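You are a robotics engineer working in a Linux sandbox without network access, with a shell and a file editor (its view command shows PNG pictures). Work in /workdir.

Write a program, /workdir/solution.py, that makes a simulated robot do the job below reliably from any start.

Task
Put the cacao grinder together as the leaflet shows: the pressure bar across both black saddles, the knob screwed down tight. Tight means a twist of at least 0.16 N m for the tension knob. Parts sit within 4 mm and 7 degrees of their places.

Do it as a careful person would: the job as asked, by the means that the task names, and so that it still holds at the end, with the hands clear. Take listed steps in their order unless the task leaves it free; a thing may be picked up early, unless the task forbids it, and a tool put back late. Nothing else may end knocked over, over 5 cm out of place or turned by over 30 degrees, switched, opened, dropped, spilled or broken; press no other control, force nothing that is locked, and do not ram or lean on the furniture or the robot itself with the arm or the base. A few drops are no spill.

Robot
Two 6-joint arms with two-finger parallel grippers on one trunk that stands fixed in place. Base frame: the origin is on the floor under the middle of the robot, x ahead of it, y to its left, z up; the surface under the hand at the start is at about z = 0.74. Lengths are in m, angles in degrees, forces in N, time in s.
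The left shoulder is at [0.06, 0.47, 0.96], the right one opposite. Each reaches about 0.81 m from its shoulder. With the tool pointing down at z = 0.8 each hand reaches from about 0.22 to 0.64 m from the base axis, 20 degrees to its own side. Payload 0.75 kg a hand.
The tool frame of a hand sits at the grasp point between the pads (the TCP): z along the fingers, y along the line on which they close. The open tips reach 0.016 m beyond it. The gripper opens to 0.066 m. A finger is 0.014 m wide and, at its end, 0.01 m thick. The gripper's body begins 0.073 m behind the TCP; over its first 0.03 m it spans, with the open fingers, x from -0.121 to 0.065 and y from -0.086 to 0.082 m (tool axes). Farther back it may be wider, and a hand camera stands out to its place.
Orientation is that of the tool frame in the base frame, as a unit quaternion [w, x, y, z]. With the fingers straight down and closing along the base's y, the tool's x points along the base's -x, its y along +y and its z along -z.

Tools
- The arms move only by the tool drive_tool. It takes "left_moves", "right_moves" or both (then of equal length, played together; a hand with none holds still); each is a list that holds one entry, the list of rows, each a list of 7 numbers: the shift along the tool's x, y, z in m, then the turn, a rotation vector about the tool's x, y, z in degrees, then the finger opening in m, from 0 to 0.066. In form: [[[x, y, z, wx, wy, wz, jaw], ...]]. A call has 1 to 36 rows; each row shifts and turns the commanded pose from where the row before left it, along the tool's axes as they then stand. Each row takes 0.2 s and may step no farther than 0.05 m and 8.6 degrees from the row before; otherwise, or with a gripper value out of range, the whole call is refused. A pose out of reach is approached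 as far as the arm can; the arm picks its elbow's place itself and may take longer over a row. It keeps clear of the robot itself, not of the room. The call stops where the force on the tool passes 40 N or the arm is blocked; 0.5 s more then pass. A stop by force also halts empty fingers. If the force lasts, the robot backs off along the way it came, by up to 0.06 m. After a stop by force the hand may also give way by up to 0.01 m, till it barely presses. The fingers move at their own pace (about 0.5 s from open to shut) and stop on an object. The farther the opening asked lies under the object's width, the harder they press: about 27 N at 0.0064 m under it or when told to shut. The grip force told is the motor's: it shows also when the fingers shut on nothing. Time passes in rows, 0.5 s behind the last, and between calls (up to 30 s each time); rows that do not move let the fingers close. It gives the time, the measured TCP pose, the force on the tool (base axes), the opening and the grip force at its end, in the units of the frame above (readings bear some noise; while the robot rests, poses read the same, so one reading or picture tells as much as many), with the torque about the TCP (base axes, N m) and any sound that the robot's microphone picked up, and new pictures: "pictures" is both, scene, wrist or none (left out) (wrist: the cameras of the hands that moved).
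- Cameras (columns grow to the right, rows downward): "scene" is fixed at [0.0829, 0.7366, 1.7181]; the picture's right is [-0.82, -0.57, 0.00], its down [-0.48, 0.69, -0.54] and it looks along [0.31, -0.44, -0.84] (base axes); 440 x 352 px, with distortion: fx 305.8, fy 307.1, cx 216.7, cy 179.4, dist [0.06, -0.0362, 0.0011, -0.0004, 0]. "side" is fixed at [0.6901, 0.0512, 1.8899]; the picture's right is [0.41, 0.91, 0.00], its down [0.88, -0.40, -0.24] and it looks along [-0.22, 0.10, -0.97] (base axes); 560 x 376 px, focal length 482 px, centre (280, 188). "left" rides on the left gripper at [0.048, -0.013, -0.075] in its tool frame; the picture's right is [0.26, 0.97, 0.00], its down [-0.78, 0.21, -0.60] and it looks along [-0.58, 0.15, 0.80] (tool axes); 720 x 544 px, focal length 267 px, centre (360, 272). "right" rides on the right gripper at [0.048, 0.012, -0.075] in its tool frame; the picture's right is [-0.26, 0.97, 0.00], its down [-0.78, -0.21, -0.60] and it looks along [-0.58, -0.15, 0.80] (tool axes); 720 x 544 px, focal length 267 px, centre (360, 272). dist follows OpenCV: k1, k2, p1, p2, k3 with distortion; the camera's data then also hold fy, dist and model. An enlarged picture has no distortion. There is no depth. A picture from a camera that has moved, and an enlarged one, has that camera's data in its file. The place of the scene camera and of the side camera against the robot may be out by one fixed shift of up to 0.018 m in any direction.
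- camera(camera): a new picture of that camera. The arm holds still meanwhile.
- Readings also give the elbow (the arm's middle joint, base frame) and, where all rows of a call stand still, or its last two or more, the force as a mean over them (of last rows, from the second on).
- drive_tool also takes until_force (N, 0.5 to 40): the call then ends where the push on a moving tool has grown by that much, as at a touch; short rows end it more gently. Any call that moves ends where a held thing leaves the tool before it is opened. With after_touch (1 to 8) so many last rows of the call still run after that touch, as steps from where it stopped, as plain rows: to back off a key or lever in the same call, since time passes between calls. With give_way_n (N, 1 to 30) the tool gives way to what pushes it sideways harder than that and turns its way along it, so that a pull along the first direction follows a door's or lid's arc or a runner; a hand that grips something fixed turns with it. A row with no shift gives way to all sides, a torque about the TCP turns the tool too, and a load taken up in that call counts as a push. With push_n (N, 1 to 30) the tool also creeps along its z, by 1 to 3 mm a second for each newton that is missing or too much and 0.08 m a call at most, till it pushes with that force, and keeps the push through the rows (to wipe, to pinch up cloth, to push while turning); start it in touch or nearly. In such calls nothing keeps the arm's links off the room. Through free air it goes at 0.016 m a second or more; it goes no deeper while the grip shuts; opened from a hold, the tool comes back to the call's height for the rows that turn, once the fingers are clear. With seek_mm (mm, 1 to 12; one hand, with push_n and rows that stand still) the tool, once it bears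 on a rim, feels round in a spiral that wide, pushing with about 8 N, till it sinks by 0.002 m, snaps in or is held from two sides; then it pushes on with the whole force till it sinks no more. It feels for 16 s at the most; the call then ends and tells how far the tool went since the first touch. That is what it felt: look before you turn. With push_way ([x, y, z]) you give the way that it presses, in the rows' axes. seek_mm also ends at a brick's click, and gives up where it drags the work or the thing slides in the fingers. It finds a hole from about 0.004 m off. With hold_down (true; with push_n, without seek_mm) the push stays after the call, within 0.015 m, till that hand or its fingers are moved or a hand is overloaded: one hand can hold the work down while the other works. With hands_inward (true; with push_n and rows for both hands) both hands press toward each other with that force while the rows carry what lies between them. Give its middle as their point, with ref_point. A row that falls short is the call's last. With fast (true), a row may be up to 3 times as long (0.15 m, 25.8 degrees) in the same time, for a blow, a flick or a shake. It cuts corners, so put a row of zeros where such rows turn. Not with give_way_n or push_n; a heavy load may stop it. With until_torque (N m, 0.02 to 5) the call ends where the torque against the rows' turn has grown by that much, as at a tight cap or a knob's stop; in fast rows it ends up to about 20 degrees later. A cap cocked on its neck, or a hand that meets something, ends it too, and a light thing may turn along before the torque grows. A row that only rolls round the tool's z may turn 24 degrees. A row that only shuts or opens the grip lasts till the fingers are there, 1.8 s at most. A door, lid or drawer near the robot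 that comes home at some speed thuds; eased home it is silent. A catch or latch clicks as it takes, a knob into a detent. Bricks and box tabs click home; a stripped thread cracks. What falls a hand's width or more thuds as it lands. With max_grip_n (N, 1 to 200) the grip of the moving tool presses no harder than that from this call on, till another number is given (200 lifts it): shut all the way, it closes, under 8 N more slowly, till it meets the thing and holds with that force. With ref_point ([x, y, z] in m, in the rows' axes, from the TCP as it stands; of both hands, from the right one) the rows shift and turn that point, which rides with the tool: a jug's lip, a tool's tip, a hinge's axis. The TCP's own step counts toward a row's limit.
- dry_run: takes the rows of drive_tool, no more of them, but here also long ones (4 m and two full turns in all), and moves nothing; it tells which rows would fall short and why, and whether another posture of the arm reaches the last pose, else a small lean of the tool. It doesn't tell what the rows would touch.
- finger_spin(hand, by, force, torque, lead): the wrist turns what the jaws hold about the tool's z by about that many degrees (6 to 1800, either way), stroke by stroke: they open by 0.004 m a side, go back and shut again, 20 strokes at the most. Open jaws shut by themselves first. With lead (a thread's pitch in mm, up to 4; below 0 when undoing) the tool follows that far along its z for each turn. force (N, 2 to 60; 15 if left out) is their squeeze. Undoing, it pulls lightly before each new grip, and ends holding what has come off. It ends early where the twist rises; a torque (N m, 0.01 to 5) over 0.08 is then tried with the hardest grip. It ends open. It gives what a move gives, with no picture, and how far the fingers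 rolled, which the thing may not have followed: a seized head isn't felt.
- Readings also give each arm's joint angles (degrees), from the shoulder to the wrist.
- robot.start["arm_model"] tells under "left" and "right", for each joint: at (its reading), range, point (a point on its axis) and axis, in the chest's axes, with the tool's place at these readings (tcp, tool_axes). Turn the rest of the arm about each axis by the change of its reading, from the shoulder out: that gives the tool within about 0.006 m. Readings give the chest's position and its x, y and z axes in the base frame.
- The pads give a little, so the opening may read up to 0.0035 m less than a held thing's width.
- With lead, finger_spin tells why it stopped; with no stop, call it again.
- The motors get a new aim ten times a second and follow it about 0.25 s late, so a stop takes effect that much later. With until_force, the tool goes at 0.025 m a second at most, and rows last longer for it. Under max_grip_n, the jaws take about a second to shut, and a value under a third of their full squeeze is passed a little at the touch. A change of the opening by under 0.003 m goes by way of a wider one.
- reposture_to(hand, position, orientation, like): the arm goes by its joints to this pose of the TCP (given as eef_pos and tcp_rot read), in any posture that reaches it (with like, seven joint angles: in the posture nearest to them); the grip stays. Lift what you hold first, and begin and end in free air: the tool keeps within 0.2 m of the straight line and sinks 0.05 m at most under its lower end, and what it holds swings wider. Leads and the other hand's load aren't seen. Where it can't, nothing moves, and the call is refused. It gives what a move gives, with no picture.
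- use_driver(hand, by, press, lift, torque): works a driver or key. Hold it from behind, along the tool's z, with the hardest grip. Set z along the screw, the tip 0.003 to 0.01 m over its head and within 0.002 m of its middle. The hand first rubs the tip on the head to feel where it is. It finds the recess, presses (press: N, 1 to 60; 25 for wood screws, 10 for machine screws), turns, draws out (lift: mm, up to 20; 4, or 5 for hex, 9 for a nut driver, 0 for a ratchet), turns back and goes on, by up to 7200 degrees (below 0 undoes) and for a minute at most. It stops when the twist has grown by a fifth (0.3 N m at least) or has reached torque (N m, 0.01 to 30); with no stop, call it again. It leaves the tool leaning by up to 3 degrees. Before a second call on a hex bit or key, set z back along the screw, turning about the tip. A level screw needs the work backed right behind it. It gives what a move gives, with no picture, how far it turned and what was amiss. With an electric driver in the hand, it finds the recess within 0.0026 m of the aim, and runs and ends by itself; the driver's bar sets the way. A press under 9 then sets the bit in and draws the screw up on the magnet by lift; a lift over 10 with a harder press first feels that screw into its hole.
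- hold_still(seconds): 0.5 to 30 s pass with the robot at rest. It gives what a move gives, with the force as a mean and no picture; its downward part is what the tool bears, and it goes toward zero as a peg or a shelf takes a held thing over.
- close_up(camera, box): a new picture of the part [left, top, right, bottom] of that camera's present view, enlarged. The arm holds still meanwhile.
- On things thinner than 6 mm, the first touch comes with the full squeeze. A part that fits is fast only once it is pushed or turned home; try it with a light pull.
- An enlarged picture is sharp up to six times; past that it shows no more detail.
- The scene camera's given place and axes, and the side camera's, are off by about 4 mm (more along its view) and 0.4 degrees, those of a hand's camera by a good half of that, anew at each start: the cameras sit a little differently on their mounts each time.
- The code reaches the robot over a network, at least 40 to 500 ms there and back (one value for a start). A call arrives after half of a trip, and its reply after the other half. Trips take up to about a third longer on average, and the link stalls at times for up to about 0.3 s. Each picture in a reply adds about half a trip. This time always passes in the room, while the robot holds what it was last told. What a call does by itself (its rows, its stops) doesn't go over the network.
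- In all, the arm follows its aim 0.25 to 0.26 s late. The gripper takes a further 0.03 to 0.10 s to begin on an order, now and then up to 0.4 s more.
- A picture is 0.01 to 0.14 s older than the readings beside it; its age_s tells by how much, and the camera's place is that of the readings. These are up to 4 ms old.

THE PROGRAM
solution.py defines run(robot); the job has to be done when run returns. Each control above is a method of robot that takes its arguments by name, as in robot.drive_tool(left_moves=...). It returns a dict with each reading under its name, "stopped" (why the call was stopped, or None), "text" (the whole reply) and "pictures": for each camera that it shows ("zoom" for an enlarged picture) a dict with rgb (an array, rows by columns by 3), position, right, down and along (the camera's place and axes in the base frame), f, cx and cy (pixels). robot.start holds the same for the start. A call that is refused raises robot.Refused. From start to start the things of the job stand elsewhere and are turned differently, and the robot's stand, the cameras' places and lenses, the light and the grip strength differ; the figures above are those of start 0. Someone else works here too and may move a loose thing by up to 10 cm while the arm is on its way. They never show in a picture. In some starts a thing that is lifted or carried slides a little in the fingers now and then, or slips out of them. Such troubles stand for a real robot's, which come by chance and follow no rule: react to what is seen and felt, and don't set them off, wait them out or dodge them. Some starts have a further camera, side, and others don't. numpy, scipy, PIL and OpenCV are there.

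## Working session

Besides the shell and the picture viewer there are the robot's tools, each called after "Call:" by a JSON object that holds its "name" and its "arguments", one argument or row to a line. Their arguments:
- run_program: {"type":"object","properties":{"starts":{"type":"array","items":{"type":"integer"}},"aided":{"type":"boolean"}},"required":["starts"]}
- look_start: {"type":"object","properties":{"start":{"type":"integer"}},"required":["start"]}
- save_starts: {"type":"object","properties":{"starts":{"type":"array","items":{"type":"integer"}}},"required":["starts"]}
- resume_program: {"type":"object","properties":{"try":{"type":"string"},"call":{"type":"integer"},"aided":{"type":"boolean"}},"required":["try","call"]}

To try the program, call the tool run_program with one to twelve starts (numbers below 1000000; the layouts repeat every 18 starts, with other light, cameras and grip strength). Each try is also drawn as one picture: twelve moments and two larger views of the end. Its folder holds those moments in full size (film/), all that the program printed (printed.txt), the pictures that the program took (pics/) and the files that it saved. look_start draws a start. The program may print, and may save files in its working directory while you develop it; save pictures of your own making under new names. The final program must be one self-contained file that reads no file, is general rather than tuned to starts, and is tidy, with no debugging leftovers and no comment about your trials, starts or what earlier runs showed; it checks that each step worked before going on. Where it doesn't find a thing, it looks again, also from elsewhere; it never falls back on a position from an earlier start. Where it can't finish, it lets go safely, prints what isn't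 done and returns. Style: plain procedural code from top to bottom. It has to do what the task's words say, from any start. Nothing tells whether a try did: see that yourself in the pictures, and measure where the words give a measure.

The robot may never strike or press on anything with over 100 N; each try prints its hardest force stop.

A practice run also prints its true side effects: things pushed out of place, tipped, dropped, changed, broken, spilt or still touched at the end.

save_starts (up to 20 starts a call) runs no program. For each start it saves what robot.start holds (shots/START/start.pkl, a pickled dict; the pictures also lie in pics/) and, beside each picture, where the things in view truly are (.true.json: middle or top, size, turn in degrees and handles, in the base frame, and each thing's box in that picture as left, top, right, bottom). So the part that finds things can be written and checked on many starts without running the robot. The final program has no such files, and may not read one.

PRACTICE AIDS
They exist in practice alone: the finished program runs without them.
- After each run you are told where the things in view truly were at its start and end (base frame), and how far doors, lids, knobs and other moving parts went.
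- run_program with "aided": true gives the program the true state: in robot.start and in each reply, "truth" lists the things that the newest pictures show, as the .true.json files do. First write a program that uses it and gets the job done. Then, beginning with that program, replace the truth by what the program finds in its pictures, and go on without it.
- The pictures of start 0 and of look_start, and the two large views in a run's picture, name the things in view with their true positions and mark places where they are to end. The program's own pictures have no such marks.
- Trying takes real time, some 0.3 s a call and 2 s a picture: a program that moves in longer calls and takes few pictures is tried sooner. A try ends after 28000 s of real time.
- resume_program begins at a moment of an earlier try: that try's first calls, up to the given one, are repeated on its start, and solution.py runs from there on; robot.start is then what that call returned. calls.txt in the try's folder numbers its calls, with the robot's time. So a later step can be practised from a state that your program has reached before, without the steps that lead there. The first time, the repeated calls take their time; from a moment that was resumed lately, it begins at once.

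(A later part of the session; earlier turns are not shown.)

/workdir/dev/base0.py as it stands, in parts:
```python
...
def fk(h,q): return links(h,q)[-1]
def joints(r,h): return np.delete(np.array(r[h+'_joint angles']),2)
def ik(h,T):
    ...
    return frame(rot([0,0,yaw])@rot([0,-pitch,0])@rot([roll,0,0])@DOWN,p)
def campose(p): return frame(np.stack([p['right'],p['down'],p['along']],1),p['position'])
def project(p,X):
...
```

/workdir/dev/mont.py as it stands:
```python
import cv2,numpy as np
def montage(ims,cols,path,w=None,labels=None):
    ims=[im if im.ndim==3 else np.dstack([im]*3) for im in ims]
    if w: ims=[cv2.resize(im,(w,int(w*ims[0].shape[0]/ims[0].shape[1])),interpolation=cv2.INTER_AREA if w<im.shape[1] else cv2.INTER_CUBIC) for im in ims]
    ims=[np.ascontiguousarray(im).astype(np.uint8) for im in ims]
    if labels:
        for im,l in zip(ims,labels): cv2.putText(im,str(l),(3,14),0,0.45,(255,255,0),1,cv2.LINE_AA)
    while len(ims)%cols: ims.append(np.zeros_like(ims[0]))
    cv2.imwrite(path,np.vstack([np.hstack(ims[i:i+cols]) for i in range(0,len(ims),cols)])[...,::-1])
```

```bash
cd /workdir; python3 - <<'E'
import sys; sys.path.insert(0,'/workdir/dev')
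from base0 import *; from mont import *
S=pickle.load(open('runs/005_start2/shots.pkl','rb'))
ids=[35,41,47,53,105,117]
montage([S[i][4]['rgb'] for i in ids],3,'pics/a.png',w=560,labels=ids)
ids=[85,87,89,93,95,97,145,149,69,71,73,77]
def crop(i):
    im=S[i][4]['rgb']; return im[:,88:632]
montage([crop(i) for i in ids],4,'pics/b.png',w=380,labels=ids)
E
```

```text
(no output)
```

View /workdir/pics/a.png

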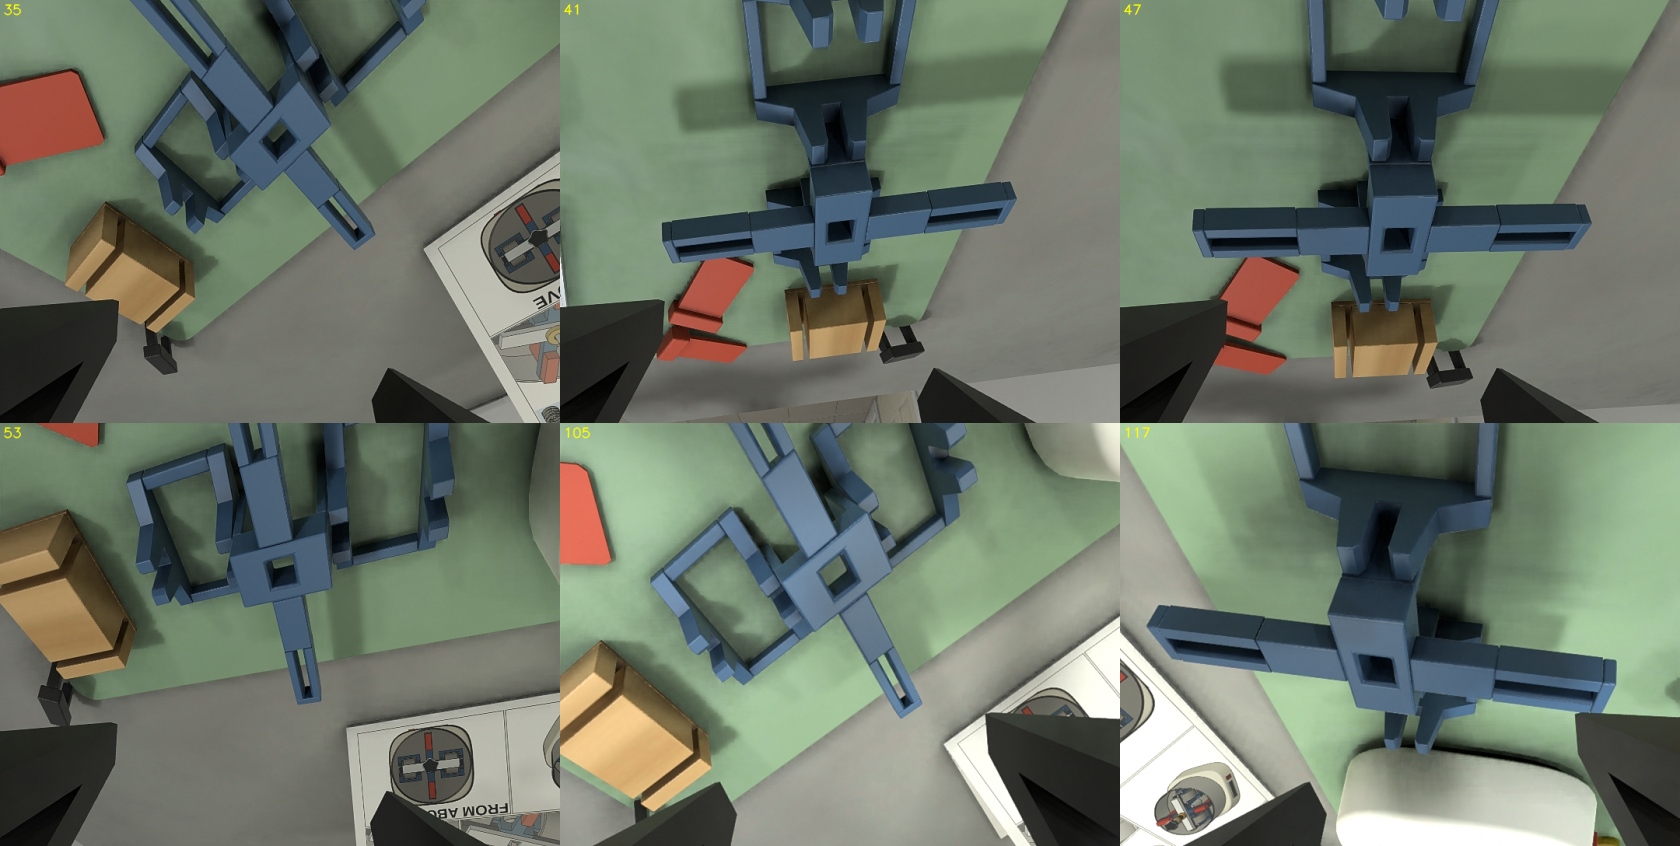

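View /workdir/pics/b.png

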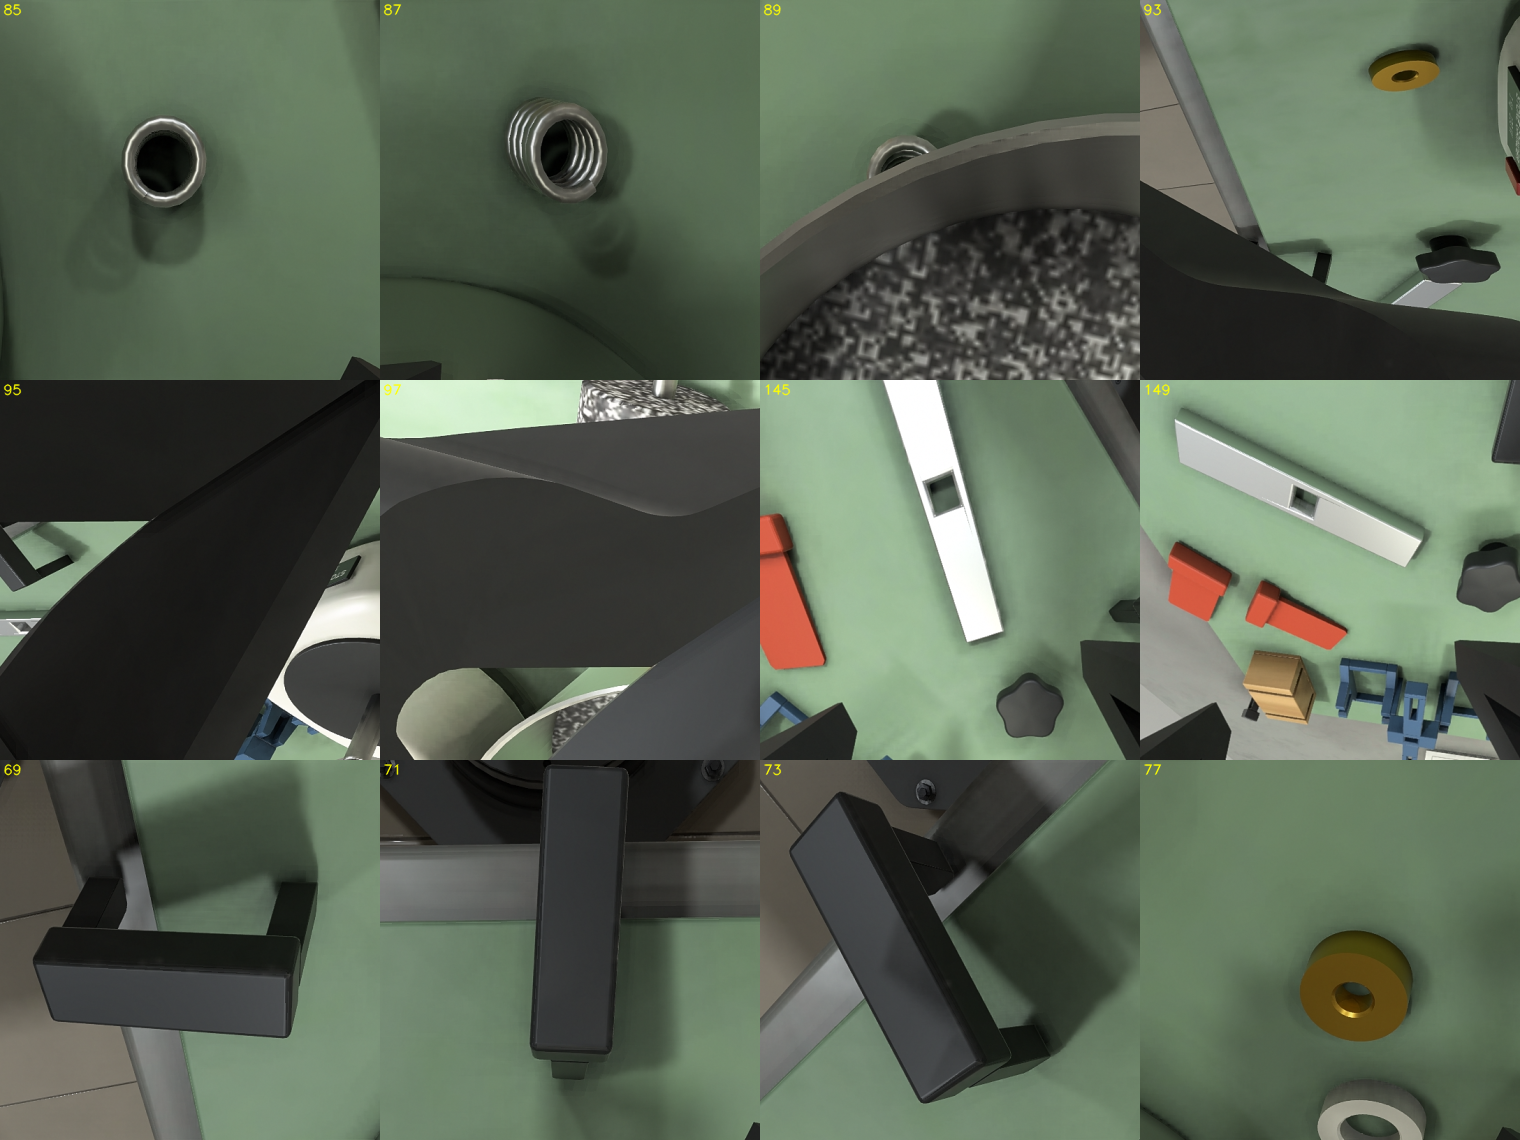

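```bash
mkdir -p /workdir/src && cd /workdir/src && cat > p0_head.py <<'E'
"""Puts the cacao grinder together, steering by the hand cameras and shape models of the parts."""
import itertools

import cv2
import numpy as np
from scipy.spatial import ConvexHull
from scipy.spatial.transform import Rotation

cv2.setNumThreads(1)
MM = 0.001
UP = np.array([0.0, 0.0, 1.0])
inv = np.linalg.inv
norm = np.linalg.norm


# ---------------------------------------------------------------- poses

def rot(x=0.0, y=0.0, z=0.0):
    """Rotation matrix of a rotation vector in degrees."""
    return cv2.Rodrigues(np.radians([x, y, z]))[0]


def rotvec(R):
    return Rotation.from_matrix(R[:3, :3]).as_rotvec(degrees=True)


def frame(R=None, p=(0, 0, 0)):
    T = np.eye(4)
    if R is not None:
        T[:3, :3] = R
    T[:3, 3] = p
    return T


def shift(x=0.0, y=0.0, z=0.0):
    return frame(p=(x, y, z))


def turn(x=0.0, y=0.0, z=0.0):
    return frame(rot(x, y, z))


def carry(T, points):
    return np.asarray(points) @ T[:3, :3].T + T[:3, 3]


def unit(v):
    return v / np.maximum(norm(v, axis=-1, keepdims=True), 1e-12)


def gap(A, B):
    """Distance and angle between two poses."""
    return norm(A[:3, 3] - B[:3, 3]), norm(rotvec(A[:3, :3].T @ B[:3, :3]))


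def swing(a, b):
    """The shortest rotation that takes direction a to direction b."""
    axis = np.cross(a, b)
    if norm(axis) < 1e-9 and np.dot(a, b) < 0:
        axis = np.cross(a, [0.3, 0.5, 0.8])
    return rot(*unit(axis) * np.degrees(np.arctan2(norm(np.cross(a, b)), np.dot(a, b))))
E
cat > p1_shape.py <<'E'


# ---------------------------------------------------------------- shape models (lengths given in mm)
# An edge sample is a row: point, tangent, the normals of its two faces, bevel radius, smooth flag, length.

def edge_samples(a, b, n1, n2, bevel=0.0, smooth=False, spacing=1.5 * MM):
    a, b = np.asarray(a, float), np.asarray(b, float)
    length = norm(b - a)
    count = max(1, round((length - 2 * bevel) / spacing))
    along = bevel + (np.arange(count) + 0.5) / count * (length - 2 * bevel)
    rest = np.r_[unit(b - a), n1, n2, bevel, smooth, length / count]
    return np.hstack([a + np.outer(along, unit(b - a)), np.tile(rest, (count, 1))])


def hull(corners, bevel=0.0):
    """A convex solid through these corners."""
    corners = np.array(corners, float) * MM
    shape = ConvexHull(corners)
    planes, edges = shape.equations, []
    for i, others in enumerate(shape.neighbors):
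        for j in others:
            if j > i and planes[i, :3] @ planes[j, :3] < 0.99:
                a, b = corners[np.intersect1d(shape.simplices[i], shape.simplices[j])]
                edges.append(edge_samples(a, b, planes[i, :3], planes[j, :3], bevel * MM))
    planes = planes[np.unique(planes.round(7) + 0.0, axis=0, return_index=True)[1]]
    return {"planes": planes, "radius": None, "hole": None, "edges": np.vstack(edges), "corners": corners}


def block(xs, ys, zs, bevel=0.0):
    return hull(list(itertools.product(xs, ys, zs)), bevel)


def circle_edges(radius, z, facing, outward=1, bevel=0.0):
    """The rim where a flat face that looks along facing * z meets a round wall."""
    count = int(np.clip(2 * np.pi * radius / 1.0, 36, 240))
    angle = np.arange(count) * 2 * np.pi / count
    radial = np.stack([np.cos(angle), np.sin(angle), 0 * angle], 1)
    rest = np.tile([0, 0, facing, bevel * MM, 0, 2 * np.pi * radius * MM / count], (count, 1))
    return np.hstack([(radial * radius + UP * z) * MM, np.cross(UP, radial), outward * radial, rest])


def rod(radius, z0, z1, bevel=0.0):
    """A round solid along z."""
    radial = [np.array([np.cos(a), np.sin(a), 0]) for a in np.radians(np.arange(0, 360, 6))]
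    half = rot(z=3)
    edges = [circle_edges(radius, z0, -1, bevel=bevel), circle_edges(radius, z1, 1, bevel=bevel)]
    edges += [edge_samples((r * radius + UP * (z0 + bevel)) * MM, (r * radius + UP * (z1 - bevel)) * MM,
                           half @ r, half.T @ r, smooth=True) for r in radial]
    corners = np.array([r * radius + UP * z for r in radial[::3] for z in (z0, z1)]) * MM
    return {"planes": np.array([[0, 0, -1, z0 * MM], [0, 0, 1, -z1 * MM]]), "radius": radius * MM,
            "hole": None, "edges": np.vstack(edges), "corners": corners}


def pierced(solid, hole):
    """The solid with a hole along z; the hole is given as the solid that would fill it."""
    rims = hole["edges"][np.abs(hole["edges"][:, 5]) < 0.5].copy()
    rims[:, [6, 7, 9, 10]] *= -1
    walls = hole["planes"][np.abs(hole["planes"][:, 2]) < 0.5]
    return {**solid, "hole": {"planes": walls, "radius": hole["radius"]}, "edges": np.vstack([solid["edges"], rims])}


def depth_inside(solid, points):
    """How deep the points lie in the solid; negative outside."""
    depth = np.full(len(points), np.inf)
    if len(solid["planes"]):
        depth = -(points @ solid["planes"][:, :3].T + solid["planes"][:, 3]).max(1)
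    if solid["radius"]:
        depth = np.minimum(depth, solid["radius"] - np.hypot(points[:, 0], points[:, 1]))
    if solid.get("hole"):
        depth = np.minimum(depth, -depth_inside(solid["hole"], points))
    return depth


def model(*solids):
    """Joins solids, dropping the edges that lie buried or in a seam."""
    edges = []
    for solid in solids:
        own = solid["edges"]
        keep = np.ones(len(own), bool)
        for other in solids:
            if other is not solid:
                for n1, n2 in ((own[:, 6:9], own[:, 9:12]), (own[:, 9:12], own[:, 6:9])):
                    keep &= depth_inside(other, own[:, :3] + 0.2 * MM * n1 - 0.1 * MM * n2) < 0
        edges.append(own[keep])
    corners = np.vstack([solid["corners"] for solid in solids])
    corners = corners[ConvexHull(corners).vertices]
    middle = (corners.min(0) + corners.max(0)) / 2
    return {"solids": solids, "edges": np.vstack(edges), "corners": corners, "middle": middle,
            "reach": norm(corners - middle, axis=1).max()}


def ray_span(solid, eye, rays):
    """Where the rays eye + t * ray enter and leave a convex solid."""
    enter, leave = np.full(len(rays), -np.inf), np.full(len(rays), np.inf)
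    if len(solid["planes"]):
        slope = solid["planes"][:, :3] @ rays.T + 1e-15
        t = -(solid["planes"][:, :3] @ eye + solid["planes"][:, 3])[:, None] / slope
        enter, leave = np.where(slope < 0, t, -np.inf).max(0), np.where(slope > 0, t, np.inf).min(0)
    if solid["radius"]:
        a, b = (rays[:, :2] ** 2).sum(1) + 1e-15, rays[:, :2] @ eye[:2]
        root = b * b - a * (eye[:2] @ eye[:2] - solid["radius"] ** 2)
        half = np.sqrt(np.maximum(root, 0))
        enter = np.maximum(enter, np.where(root > 0, (-b - half) / a, np.inf))
        leave = np.minimum(leave, (-b + half) / a)
    return enter, leave


def first_hit(shape, T, eye, rays):
    """The t at which each ray eye + t * ray first meets the placed shape; infinite if it misses."""
    eye, rays = carry(inv(T), eye), rays @ T[:3, :3]
    hit = np.full(len(rays), np.inf)
    offset = shape["middle"] - eye
    near = np.flatnonzero(offset @ offset - (unit(rays) @ offset) ** 2 < shape["reach"] ** 2)
    for solid in shape["solids"] if len(near) else ():
        enter, leave = ray_span(solid, eye, rays[near])
        if solid["hole"]:
            hole_in, hole_out = ray_span(solid["hole"], eye, rays[near])
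            enter = np.where((hole_in <= enter) & (hole_out > enter), hole_out, enter)
        hit[near] = np.minimum(hit[near], np.where((enter < leave) & (leave > 0), enter, np.inf))
    return hit
E
cat > p3_fit.py <<'E'


# ---------------------------------------------------------------- fitting shapes to pictures
# A view holds a picture and its camera's pose. A scene is a list of (shape, pose).

def make_view(picture, pose=None):
    if pose is None:
        pose = frame(np.stack([picture["right"], picture["down"], picture["along"]], 1), picture["position"])
        pose[:3, :3] = Rotation.from_matrix(pose[:3, :3]).as_matrix()
    return {"rgb": picture["rgb"], "pose": pose, "f": picture["f"], "blurred": {},
            "centre": np.array([picture["cx"], picture["cy"]]) - 0.5}


def project(view, points):
    local = carry(inv(view["pose"]), points)
    return local[..., :2] / np.maximum(local[..., 2:], 1e-3) * view["f"] + view["centre"]


def pixel_rays(view, pixels):
    flat = (np.asarray(pixels, float) - view["centre"]) / view["f"]
    return np.concatenate([flat, np.ones(flat.shape[:-1] + (1,))], -1) @ view["pose"][:3, :3].T


def in_picture(view, pixels, margin=3):
    height, width = view["rgb"].shape[:2]
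    return ((pixels >= margin) & (pixels < [width - margin, height - margin])).all(-1)


def blurred(view, sigma):
    """The logarithm of the picture, so that an edge counts the same in light and shade."""
    if sigma not in view["blurred"]:
        view["blurred"][sigma] = cv2.GaussianBlur(np.log(view["rgb"].astype(np.float32) + 14), (0, 0), sigma)
    return view["blurred"][sigma]


def sample(image, pixels):
    pixels = pixels.astype(np.float32)
    return cv2.remap(image, pixels[..., 0], pixels[..., 1], cv2.INTER_LINEAR, borderMode=cv2.BORDER_REPLICATE)


def seen_edges(view, scene, blockers=(), most=400):
    """The scene's edge samples that the view shows: points, tangents, outward ways, and which are outlines."""
    eye, rows = view["pose"][:3, 3], []
    for shape, T in scene:
        edges = shape["edges"]
        sight = unit(carry(inv(T), eye) - edges[:, :3])
        front1, front2 = (sight * edges[:, 6:9]).sum(1) > 0, (sight * edges[:, 9:12]).sum(1) > 0
        keep = (front1 != front2) | (front1 & front2 & (edges[:, 13] == 0))
        keep &= in_picture(view, project(view, carry(T, edges[:, :3])))
        edges, sight, outline = edges[keep], sight[keep], (front1 != front2)[keep]
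        n1, n2, bevel = edges[:, 6:9], edges[:, 9:12], edges[:, 12:13]
        across = np.cross(edges[:, 3:6], sight)
        weight = norm(across, axis=1) * edges[:, 14]
        across = unit(across) * np.sign((across * (n1 + n2)).sum(1))[:, None]
        outward = np.where(outline[:, None], across, unit(n1 + n2))
        points = edges[:, :3] + bevel * (outward - (n1 + n2) / (1 + (n1 * n2).sum(1))[:, None])
        rows.append(np.column_stack([carry(T, points), edges[:, 3:6] @ T[:3, :3].T, outward @ T[:3, :3].T, outline,
                                     weight / norm(carry(T, points) - eye, axis=1) * shape.get("weight", 1)]))
    rows = np.vstack(rows)
    for limit, things in ((3 * most, list(scene) + list(blockers)), (most, ())):
        if len(rows) > limit:
            total = np.cumsum(rows[:, 10])
            rows = rows[np.unique(np.searchsorted(total, (np.arange(limit) + 0.5) / limit * total[-1]))]
            rows[:, 10] = 1
        for shape, T in things:
            rays = rows[:, :3] + (0.3 * MM + shape.get("bevel", 0)) * rows[:, 6:9] - eye
            rows = rows[first_hit(shape, T, eye, rays) > 1]
    return rows[:, :3], rows[:, 3:6], rows[:, 6:9], rows[:, 9] > 0


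def image_normals(view, points, tangents):
    pixels = project(view, points)
    along = unit(project(view, points + 1e-4 * tangents) - pixels)
    return pixels, np.stack([-along[:, 1], along[:, 0]], 1)


def find_edges(view, pixels, normals, reach):
    """The three clearest edges within reach pixels of each point along its normal: offsets and strengths."""
    stride = 1 if reach < 12 else 2 if reach < 30 else 4
    image = blurred(view, 0.8 * stride)
    steps = np.arange(-int(reach / stride) - 2, int(reach / stride) + 3) * stride
    line = pixels[:, None] + steps[:, None] * normals[:, None]
    along = np.stack([normals[:, 1], -normals[:, 0]], 1)[:, None] * (1.5 + stride)
    strips = np.stack([sample(image, line + k * along) for k in (-1, 0, 1)])
    slopes = strips[:, :, 2:] - strips[:, :, :-2]
    mean = slopes.mean(0)
    strength = np.sqrt((mean ** 2).mean(2)) - 0.7 * np.sqrt(((slopes - mean) ** 2).mean((0, 3)))
    left, mid, right = strength[:, :-2], strength[:, 1:-1], strength[:, 2:]
    peak = np.where((mid >= left) & (mid > right) & in_picture(view, line[:, 2:-2], 1), np.maximum(mid, 0), 0)
    offsets = steps[2:-2] + stride * np.clip(0.5 * (left - right) / np.minimum(left - 2 * mid + right, -1e-9), -1, 1)
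    best = np.argsort(-peak, 1)[:, :3]
    peak = np.take_along_axis(peak, best, 1)
    return np.take_along_axis(offsets, best, 1), peak ** 2 / (peak ** 2 + 0.07 ** 2)


def nudge(step, pivot):
    """The motion for a small step (shift, then rotation vector in radians) about the pivot."""
    R = rot(*np.degrees(step[3:]))
    return frame(R, pivot + step[:3] - R @ pivot)


def spread(shifts, turns, axes=np.eye(3)):
    """The information matrix of a pose that is known to so many mm and degrees along the given axes."""
    info = np.zeros((6, 6))
    info[:3, :3] = axes @ np.diag(np.broadcast_to(np.array(shifts) * MM, 3) ** -2.0) @ axes.T
    info[3:, 3:] = axes @ np.diag(np.broadcast_to(np.radians(turns), 3) ** -2.0) @ axes.T
    return info


def edge_slopes(view, points, normals, pivot):
    """How each point moves along its image normal with a small step of the scene about the pivot."""
    R, eye = view["pose"][:3, :3], view["pose"][:3, 3]
    local = (points - eye) @ R
    pull = np.column_stack([normals, -(normals * local[:, :2]).sum(1) / local[:, 2]]) * (view["f"] / local[:, 2:]) @ R.T
    return np.hstack([pull, np.cross(points - pivot, pull)])


def fit(views, scene, prior, reach, blockers=(), start=None, pivot=None, most=400):
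    """Moves the scene as one body until its edges lie on the pictures' edges.

    reach is how far off (m) an edge may be at first. Gives the motion, the share of edges found and the
    information matrix of the result about the pivot."""
    motion = np.eye(4) if start is None else start
    pivot = carry(scene[0][1], scene[0][0]["middle"]) if pivot is None else pivot
    pixel = min(norm(pivot - view["pose"][:3, 3]) / view["f"] for view in views)
    reach, share, info = max(reach / pixel, 4.0), 0.0, prior
    while True:
        found = []
        for view in views:
            placed = [(shape, motion @ T) for shape, T in scene]
            points, tangents, _, _ = seen_edges(view, placed, list(blockers) + view.get("blockers", []), most)
            if len(points) >= 8:
                pixels, normals = image_normals(view, points, tangents)
                offsets, strengths = find_edges(view, pixels, normals, reach)
                targets = (pixels * normals).sum(1)[:, None] + offsets
                found.append((view, carry(inv(motion), points), normals, targets, strengths))
        if not found:
            return motion, 0.0, prior
        for width in np.maximum(reach * np.array([0.5, 0.4, 0.3, 0.22, 0.16]), 0.9):
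            centre = carry(motion, pivot)
            info = prior.copy()
            pull = -prior @ np.r_[centre - pivot, np.radians(rotvec(motion))]
            support = []
            for view, points, normals, targets, strengths in found:
                points = carry(motion, points)
                miss = targets - (project(view, points) * normals).sum(1)[:, None]
                weights = strengths * np.exp(-0.5 * (miss / width) ** 2)
                weights *= 0.12 / width ** 2 / (weights.sum(1, keepdims=True) + 0.3)
                slopes = edge_slopes(view, points, normals, centre)
                info += slopes.T @ (slopes * weights.sum(1, keepdims=True))
                pull += slopes.T @ (weights * miss).sum(1)
                support.append((strengths * np.exp(-0.5 * (miss / max(1.3, 0.25 * MM / pixel)) ** 2)).max(1))
            motion = nudge(np.linalg.solve(info, pull), centre) @ motion
            share = np.concatenate(support).mean()
        if reach <= 4:
            return motion, share, info
        reach = max(reach * 0.42, 4.0)


def edge_maps(view, scale):
    """For eight directions, how clearly the shrunken picture has an edge across that direction."""
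    if ("maps", scale) not in view["blurred"]:
        small = cv2.resize(blurred(view, 0.8), None, fx=1 / scale, fy=1 / scale, interpolation=cv2.INTER_AREA)
        gx, gy = cv2.Sobel(small, -1, 1, 0) / 4, cv2.Sobel(small, -1, 0, 1) / 4
        xx, xy, yy = (cv2.GaussianBlur(product.mean(2), (0, 0), 0.8) for product in (gx * gx, gx * gy, gy * gy))
        total, angles = xx + yy, np.arange(8) * np.pi / 4
        maps = [((xx - yy) * np.cos(a) + 2 * xy * np.sin(a)) / (total + 0.08 ** 2) for a in angles]
        view["blurred"]["maps", scale] = np.maximum(np.array(maps, np.float32), 0) ** 2
    return view["blurred"]["maps", scale]


def slide_search(view, scene, reach, blockers=(), count=1):
    """Slides the scene's edges over the picture by up to reach (m). Gives the best (score, motion) pairs."""
    points, tangents, _, _ = seen_edges(view, scene, list(blockers) + view.get("blockers", []), 250)
    if len(points) < 8:
        return []
    pixels, normals = image_normals(view, points, tangents)
    middle = points.mean(0)
    depth = carry(inv(view["pose"]), middle)[2]
    scale = int(np.clip(np.ptp(pixels, axis=0).max() / 70, 1, 6))
    span = int(min(reach / depth * view["f"] / scale + 1, 60))
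    maps = np.pad(edge_maps(view, scale), ((0, 0), (span, span + 2), (span, span + 2)), constant_values=0.1)
    cells = np.round((pixels + 0.5) / scale - 0.5).astype(int)
    ways = np.round(np.arctan2(normals[:, 1], normals[:, 0]) / (np.pi / 8)).astype(int) % 8
    score = sum(maps[w, y:y + 2 * span + 1, x:x + 2 * span + 1] for w, (x, y) in zip(ways, cells)) / len(cells)
    ys, xs = np.nonzero(score >= cv2.dilate(score, np.ones((5, 5))))
    results = []
    for i in np.argsort(-score[ys, xs])[:count]:
        slide = np.array([xs[i] - span, ys[i] - span, 0]) * scale * depth / view["f"]
        results.append((score[ys[i], xs[i]], frame(p=view["pose"][:3, :3] @ slide)))
    return results
E
cat > ../dev/common.py <<'E'
import sys,glob,pickle,json,time,os
os.environ.setdefault('OPENBLAS_NUM_THREADS','1')
sys.path.insert(0,'/workdir/dev')
from mont import montage
def _load(g,upto='p9'):
    for f in sorted(glob.glob('/workdir/src/p*.py')):
        if os.path.basename(f)<upto: exec(compile(open(f).read(),f,'exec'),g)
_load(globals())
np.set_printoptions(precision=3,suppress=True,linewidth=200)
def draw(view,scene,blockers=(),im=None,col=(255,0,255),most=1500,r=1):
    im=view['rgb'].copy() if im is None else im
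    P,t,o,ol=seen_edges(view,scene,list(blockers)+view.get('blockers',[]),most)
    for u,k in zip(project(view,P),ol): cv2.circle(im,(int(u[0]*16),int(u[1]*16)),int(r*12),col if k else (0,255,255),-1,cv2.LINE_AA,4)
    return im
E
cat > ../dev/dims.py <<'E'
from common import *
import common
def fit_dims(build,par,free,views,poses,prior,iters=4,reach=4,sd=1.0,verbose=True,blockers=lambda v:()):
    """joint fit of dimension parameters and per-view poses"""
    par=dict(par); par0=dict(par)
    for it in range(iters):
        M=build(par); Ms=[build({**par,k:par[k]+0.05}) for k in free]
        H=np.eye(len(free))/sd**2; g=np.array([(par0[k]-par[k])/sd**2 for k in free]); sh=[]
        rr=max(4,reach*0.6**it)
        from scipy.spatial import cKDTree
        E=M['edges']
        key=lambda E:np.hstack([E[:,:3]*1000,E[:,6:12]*3,E[:,13:14]*10])
        Ds=[]
        for m in Ms:
            d,j=cKDTree(key(m['edges'])).query(key(E)); D=m['edges'][j,:3]-E[:,:3]; t=E[:,3:6]
            D-=t*(D*t).sum(1)[:,None]; db=(m['edges'][j,12]-E[:,12])
            D[norm(D,axis=1)>0.2e-3]=0; Ds.append((D/0.05,db/0.05))
        tree=cKDTree(E[:,:3])
        for i,v in enumerate(views):
            bl=blockers(v)
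            mo,s,_=fit([v],[(M,poses[i])],prior,rr*norm(poses[i][:3,3]-v['pose'][:3,3])/v['f'],bl,most=900); poses[i]=T=mo@poses[i]; sh.append(s)
            P,t,o,ol=seen_edges(v,[(M,T)],bl,2500); u,n=image_normals(v,P,t); off,st=find_edges(v,u,n,rr)
            w=st*np.exp(-0.5*(off/(rr*0.4))**2); w/= (w.sum(1,keepdims=True)+0.3); W=w.sum(1); miss=(w*off).sum(1)/np.maximum(W,1e-6)
            J=edge_slopes(v,P,n,carry(T,M['middle'])); j=tree.query(carry(inv(T),P))[1]
            n1,n2=E[j,6:9],E[j,9:12]; bv=o-((n1+n2)/(1+(n1*n2).sum(1))[:,None])@T[:3,:3].T
            K=np.stack([(J[:,:3]*(D[j]@T[:3,:3].T+db[j][:,None]*bv)).sum(1) for D,db in Ds],1)
            W=W*0.1; A=J.T@(J*W[:,None])+prior; B=J.T@(K*W[:,None]); Ai=inv(A)
            H+=K.T@(K*W[:,None])-B.T@Ai@B; g+=K.T@(W*miss)-B.T@Ai@(J.T@(W*miss))
        d=np.linalg.solve(H,g); s=np.sqrt(np.diag(inv(H)))
        for k,x in zip(free,d): par[k]+=x
    if verbose: print('share',np.round(sh,2)); print(' '.join(f'{k}={par[k]:.2f}({x:.2f})' for k,x in zip(free,s)))
    return par,poses
def load_shots(run):
    return pickle.load(open(f'/workdir/runs/{run}/shots.pkl','rb'))
E
cat > ../dev/m_cradle.py <<'E'
from dims import *
def build(p):
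    b=p['b']; S=[pierced(block((-p['hx'],p['hx']),(-p['hy'],p['hy']),(p['hz0'],p['hz1']),b),block((-p['ho'],p['ho']),(-p['ho'],p['ho']),(p['hz0'],p['hz1'])))]
    for s in(1,-1):
        S.append(pierced(block((-p['ax'],p['ax']),(s*p['hy'],s*86),(p['az0'],p['az1']),b),block((-p['sx'],p['sx']),(s*p['sy0'],s*p['sy1']),(p['az0'],p['az1']))))
        for xs in((s*p['f0'],s*p['f1']),(s*p['f2'],s*p['f3'])):
            S.append(hull([(x,k*y,z) for x in xs for k in(1,-1) for y,z in((p['y0'],0),(p['y0'],p['z1']),(p['y1'],p['z2']))],b))
            for k in(1,-1):
                S.append(hull([(x,k*y,z) for x in xs for y,z in((p['sl'],p['z2']),(p['y1'],p['z2']),(p['y2'],p['z3']),(p['sl2'],p['z3']),(p['sl'],p['z4']))],b))
        for k in(1,-1): S.append(block((s*p['f1'],s*p['f2']),(k*p['by'],k*p['y0']),(0,p['bz']),b))
    return model(*S)
par=dict(b=0.6,hx=23,hy=11,hz0=37,hz1=59,ho=7.3,ax=7.5,az0=46,az1=56,sx=3,sy0=43,sy1=81,f0=24.5,f1=32.5,f2=69.5,f3=77.5,y0=33,z1=9,y1=15,z2=18,y2=11,z3=42,sl=4.5,sl2=6,z4=38,by=28,bz=8)
if __name__=='__main__':
    S=load_shots('005_start2'); M=build(par); T0=frame(rot(z=-90),[0.551,0,0.754])
    ids=[i for i,s in enumerate(S) if s[0]=='runner cradle' and s[2]>1]
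    views=[make_view(S[i][4]) for i in ids]; poses=[]
    t0=time.time()
    for v in views:
        best=max([(sc,mo@T0@turn(z=a)) for a in(-4,0,4) for sc,mo in slide_search(v,[(M,T0@turn(z=a))],0.035)],key=lambda x:x[0])
        mo,s,_=fit([v],[(M,best[1])],spread(15,5),0.006); poses.append(mo@best[1]); print(round(best[0],2),round(s,2),end='; ')
    print(time.time()-t0)
    pickle.dump((ids,poses),open('/tmp/cr.pkl','wb'))
    montage([draw(views[k],[(M,poses[k])]) for k in(1,4,7,10,16,22)],3,'/workdir/pics/a.png',w=600)
E
cd ../dev; python3 m_cradle.py
```

```text
0.49 0.46; 0.45 0.52; 0.49 0.46; 0.52 0.5; 0.49 0.46; 0.49 0.49; 0.52 0.49; 0.54 0.42; 0.47 0.53; 0.49 0.49; 0.44 0.51; 0.49 0.48; 0.44 0.33; 0.45 0.49; 0.47 0.51; 0.44 0.45; 0.42 0.48; 0.47 0.51; 0.49 0.52; 0.45 0.4; 0.44 0.48; 0.51 0.53; 0.52 0.35; 0.46 0.45; 0.43 0.48; 0.51 0.39; 0.53 0.54; 0.51 0.44; 2.292097806930542
```

View /workdir/pics/a.png

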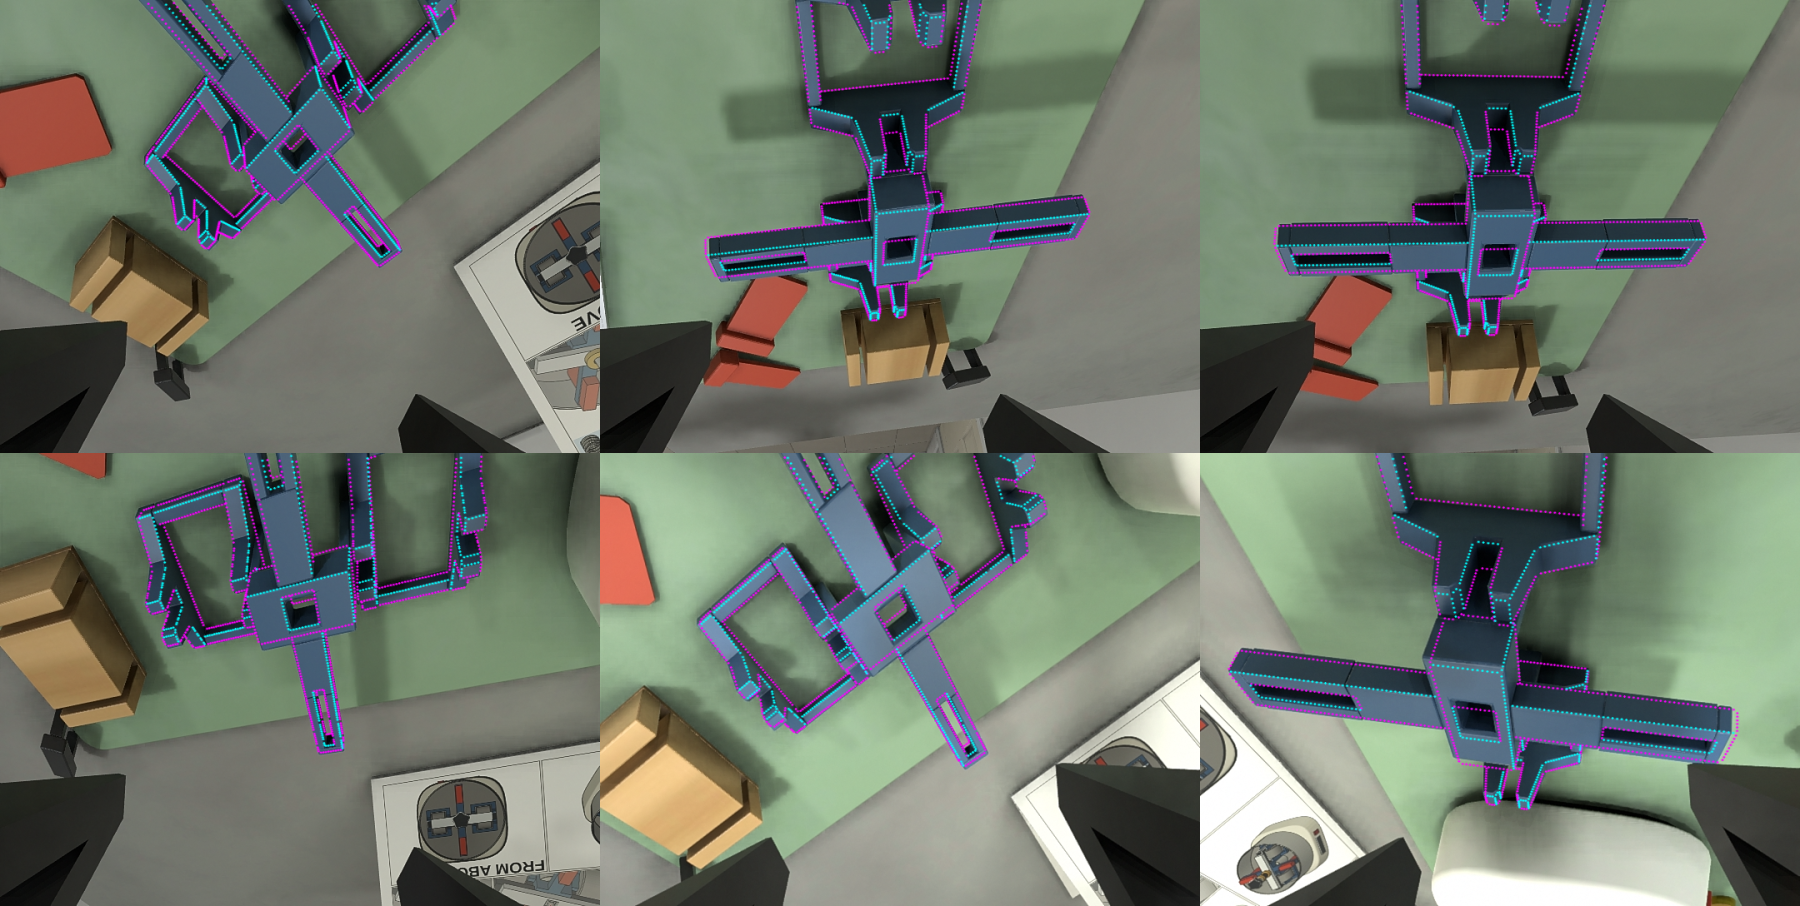

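```bash
cd /workdir/dev; cat > t1.py <<'E'
from m_cradle import *
S=load_shots('005_start2'); ids,poses=pickle.load(open('/tmp/cr.pkl','rb'))
views=[make_view(S[i][4]) for i in ids]
free=[k for k in par if k not in('hz1',)]
p,poses=fit_dims(build,par,free,views,poses,spread(15,5),iters=6,reach=12,sd=3)
p,poses=fit_dims(build,p,free,views,poses,spread(15,5),iters=5,reach=7,sd=3)
pickle.dump((ids,poses,p),open('/tmp/cr2.pkl','wb'))
M=build(p)
montage([draw(views[k],[(M,poses[k])],r=0.7,most=900) for k in(10,22)],2,'/workdir/pics/a.png',w=900)
E
time python3 t1.py
```

```text
share [0.78 0.79 0.78 0.79 0.8  0.78 0.73 0.79 0.78 0.76 0.77 0.73 0.43 0.76 0.75 0.73 0.73 0.76 0.75 0.5  0.73 0.73 0.74 0.72 0.73 0.72 0.74 0.74]
b=0.20(0.07) hx=22.75(0.04) hy=12.86(0.03) hz0=40.82(0.11) ho=7.20(0.04) ax=7.88(0.02) az0=47.15(0.08) az1=58.87(0.06) sx=2.83(0.02) sy0=43.89(0.08) sy1=81.58(0.11) f0=23.66(0.04) f1=32.44(0.03) f2=68.94(0.06) f3=77.60(0.06) y0=33.94(0.03) z1=8.72(0.10) y1=16.95(0.07) z2=15.84(0.12) y2=11.94(0.04) z3=40.99(0.06) sl=4.56(0.03) sl2=6.39(0.04) z4=37.81(0.11) by=28.47(0.04) bz=8.38(0.09)
share [0.79 0.79 0.79 0.81 0.81 0.79 0.75 0.8  0.79 0.77 0.78 0.74 0.44 0.77 0.76 0.74 0.75 0.75 0.76 0.5  0.74 0.73 0.76 0.73 0.74 0.74 0.75 0.76]
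b=0.34(0.07) hx=22.75(0.04) hy=12.89(0.03) hz0=40.58(0.11) ho=7.46(0.04) ax=7.89(0.02) az0=47.01(0.08) az1=58.89(0.06) sx=2.95(0.02) sy0=43.86(0.08) sy1=81.55(0.11) f0=23.62(0.04) f1=32.45(0.03) f2=68.87(0.06) f3=77.59(0.06) y0=33.94(0.03) z1=8.75(0.10) y1=16.97(0.07) z2=15.82(0.12) y2=11.95(0.04) z3=40.98(0.07) sl=4.54(0.03) sl2=6.38(0.05) z4=37.77(0.12) by=28.42(0.04) bz=8.42(0.09)
real	0m23.093s
user	0m21.157s
sys	0m1.854s
```

View /workdir/pics/a.png

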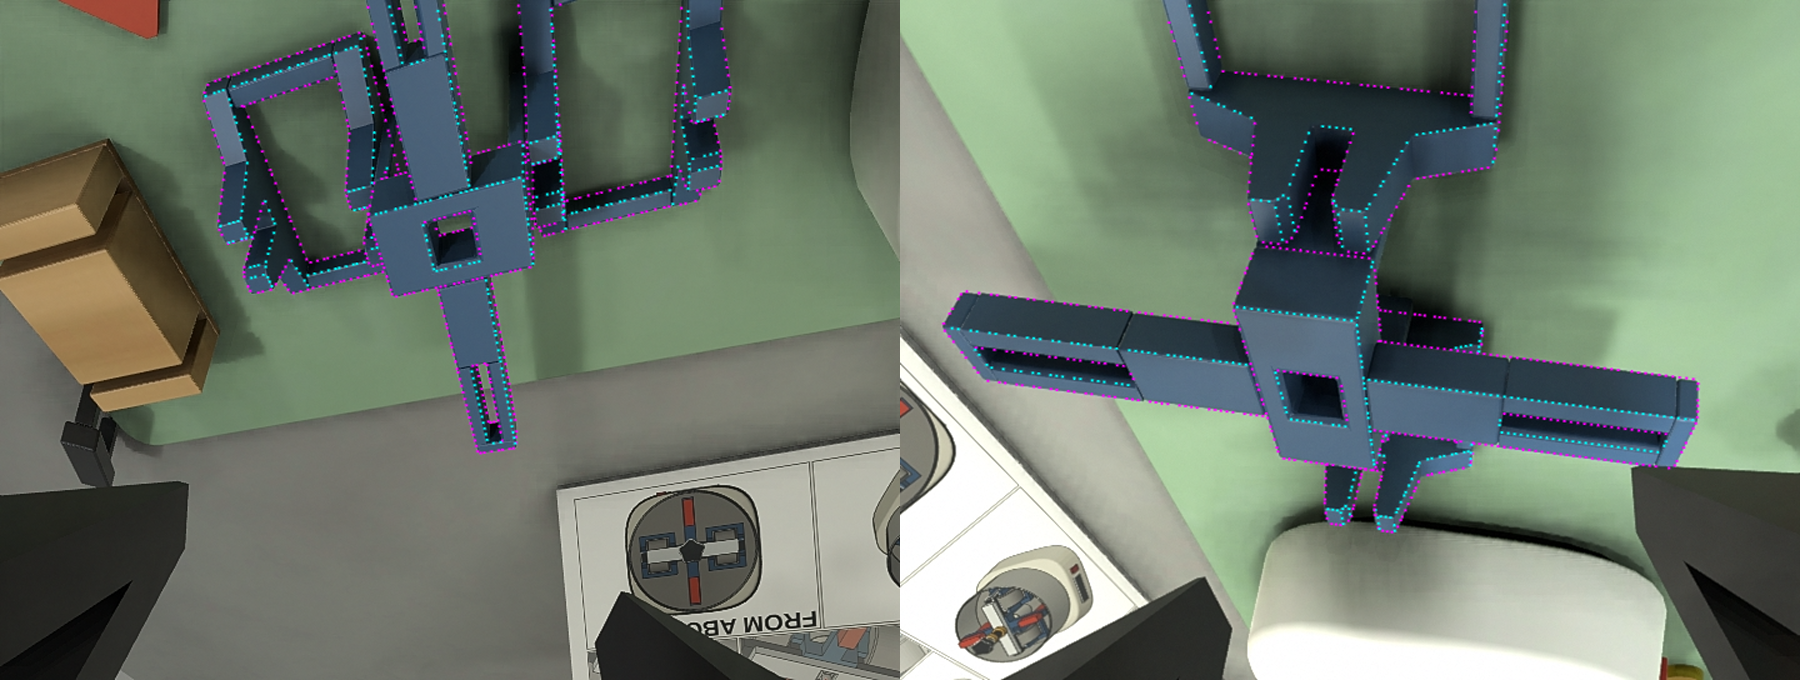

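```bash
cd /workdir/dev; cat > t2.py <<'E'
from m_cradle import *
import base0 as b0
from scipy.optimize import least_squares
S=load_shots('005_start2'); ids,poses,p=pickle.load(open('/tmp/cr2.pkl','rb'))
T0=frame(rot(z=-90),[0.551,0,0.754])
d0=pickle.load(open('/workdir/shots/2/start.pkl','rb'))
L=pickle.load(open('/workdir/runs/005_start2/log.pkl','rb'))
for h in('left','right'):
    D=[]
    mount=inv(b0.pose(d0,h))@make_view(d0['pictures'][h])['pose']
    for k,(i,T) in enumerate(zip(ids,poses)):
        if S[i][1]!=h or k in(12,19): continue
        r=S[i][3]; C=make_view(S[i][4])['pose']; Ct=T0@inv(T)@C
        q=b0.joints(r,h); 
        mt=inv(b0.fk(h,q))@C
        qr=b0.ik(h,C@inv(mount)); qt=b0.ik(h,Ct@inv(mount))
        j=[n for n,(c,rr) in enumerate(L[h]) if rr['t']==r['t']][0]
        qc=b0.ik(h,L[h][j][0]); qp=b0.ik(h,L[h][j-1][0])
        print(np.round(q),'true-read',np.round(qt-qr,2),'cmd-read',np.round(qc-qr,2),'dir',np.sign(qc-qp).astype(int))
E
python3 t2.py
```

```text
[ 40.  37.  62.  11.  50. -21.] true-read [ 1.33 -1.02  1.96 -3.2  -2.77  1.57] cmd-read [ 0.09  0.3   1.03 -0.33 -1.07 -0.02] dir [-1  1  1  1 -1 -1]
[ 48.  56.  17.  -5.  85. -12.] true-read [ 1.31 -5.38 10.58 -3.13 -6.94  2.06] cmd-read [ 0.2  -1.83  4.63 -0.5  -2.54  0.52] dir [ 1  1 -1 -1  1  1]
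[ 38.  38.  59.  18.  62. -84.] true-read [ 1.29 -0.77  1.41 -3.06 -2.58  1.33] cmd-read [-0.21 -2.14  0.54 -0.26 -0.22 -0.43] dir [-1 -1  1  1 -1 -1]
[  28.   45.   47.   34.   76. -111.] true-read [ 1.19 -1.18  2.22 -2.89 -2.9   0.72] cmd-read [-0.27  0.57 -0.72 -0.28  0.46 -0.24] dir [-1  1 -1  1  1 -1]
[ 31.  37.  66.  35.  58. -92.] true-read [ 1.26 -0.75  1.37 -3.01 -2.6   1.14] cmd-read [ 0.19 -2.05  0.57 -0.33 -0.69  0.1 ] dir [ 1 -1  1  1 -1  1]
[  32.   45.   47.   29.   72. -110.] true-read [ 1.22 -1.08  2.08 -2.88 -2.93  0.88] cmd-read [ 0.03  0.29  0.17 -0.19 -0.16 -0.55] dir [ 1  1 -1 -1  1 -1]
[31. 59. 28. 21. 78. 71.] true-read [ 1.35 -3.09  6.05 -2.77 -4.52  0.49] cmd-read [ 0.04  0.62 -0.72 -0.62  0.13  0.41] dir [-1  1 -1 -1  1  1]
[ 33.  42.  59.  31.  58. -81.] true-read [ 1.24 -0.85  1.65 -2.96 -2.74  1.09] cmd-read [ 0.11 -2.21  0.61 -0.2  -0.27  0.  ] dir [ 1 -1  1  1 -1 -1]
[ 39.  44.  41.  14.  75. -76.] true-read [ 1.23 -1.39  2.69 -2.97 -3.2   1.12] cmd-read [ 0.12  0.31 -0.12 -0.18  0.37  0.1 ] dir [ 1  1 -1 -1  1  1]
[44. 40. 58. -6. 61. 78.] true-read [ 1.57 -0.91  1.72 -3.19 -2.26  2.  ] cmd-read [ 0.29 -1.7  -0.07 -0.76 -0.28  0.74] dir [ 1 -1  1 -1 -1  1]
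[48. 48. 36. -9. 73. 20.] true-read [ 1.42 -1.81  3.47 -3.21 -3.15  1.97] cmd-read [ 0.21 -0.19  1.17 -0.39 -0.85 -0.15] dir [ 1  1 -1 -1  1 -1]
[40. 52. 32.  1. 79. 96.] true-read [ 1.48 -1.97  3.84 -2.94 -3.49  1.72] cmd-read [-0.08  0.87 -1.16 -0.44  0.51 -0.05] dir [-1  1 -1  1  1  1]
[ 50.  44.  51. -19.  60.  53.] true-read [ 1.51 -0.92  1.86 -3.35 -2.21  2.17] cmd-read [-0.12  0.54 -0.18 -0.04 -0.21  0.09] dir [-1  1 -1  1  1  1]
[ 49.  42.  54.  -8.  58. -23.] true-read [ 1.09 -0.25 -0.03 -1.9  -0.41  2.59] cmd-read [ 0.38 -1.59  0.59 -0.57 -0.55  0.61] dir [ 1 -1  1 -1 -1  1]
[ 50.  42.  60. -24.  52.  79.] true-read [ 1.04 -0.1  -0.49 -2.   -0.22  2.39] cmd-read [ 0.16 -0.05  1.05 -0.77 -0.41  0.65] dir [ 1  1  1 -1 -1  1]
[44. 57. 20. -5. 84. 58.] true-read [ 0.82  0.49 -1.61 -1.77  0.11  2.23] cmd-read [ 0.05 -1.46  2.97 -0.39 -1.45 -0.07] dir [-1  1 -1  1  1 -1]Traceback (most recent call last):
  File "/workdir/dev/t2.py", line 19, in <module>
    print(np.round(q),'true-read',np.round(qt-qr,2),'cmd-read',np.round(qc-qr,2),'dir',np.sign(qc-qp).astype(int))
                                           ~~^~~
TypeError: unsupported operand type(s) for -: 'NoneType' and 'float'
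```

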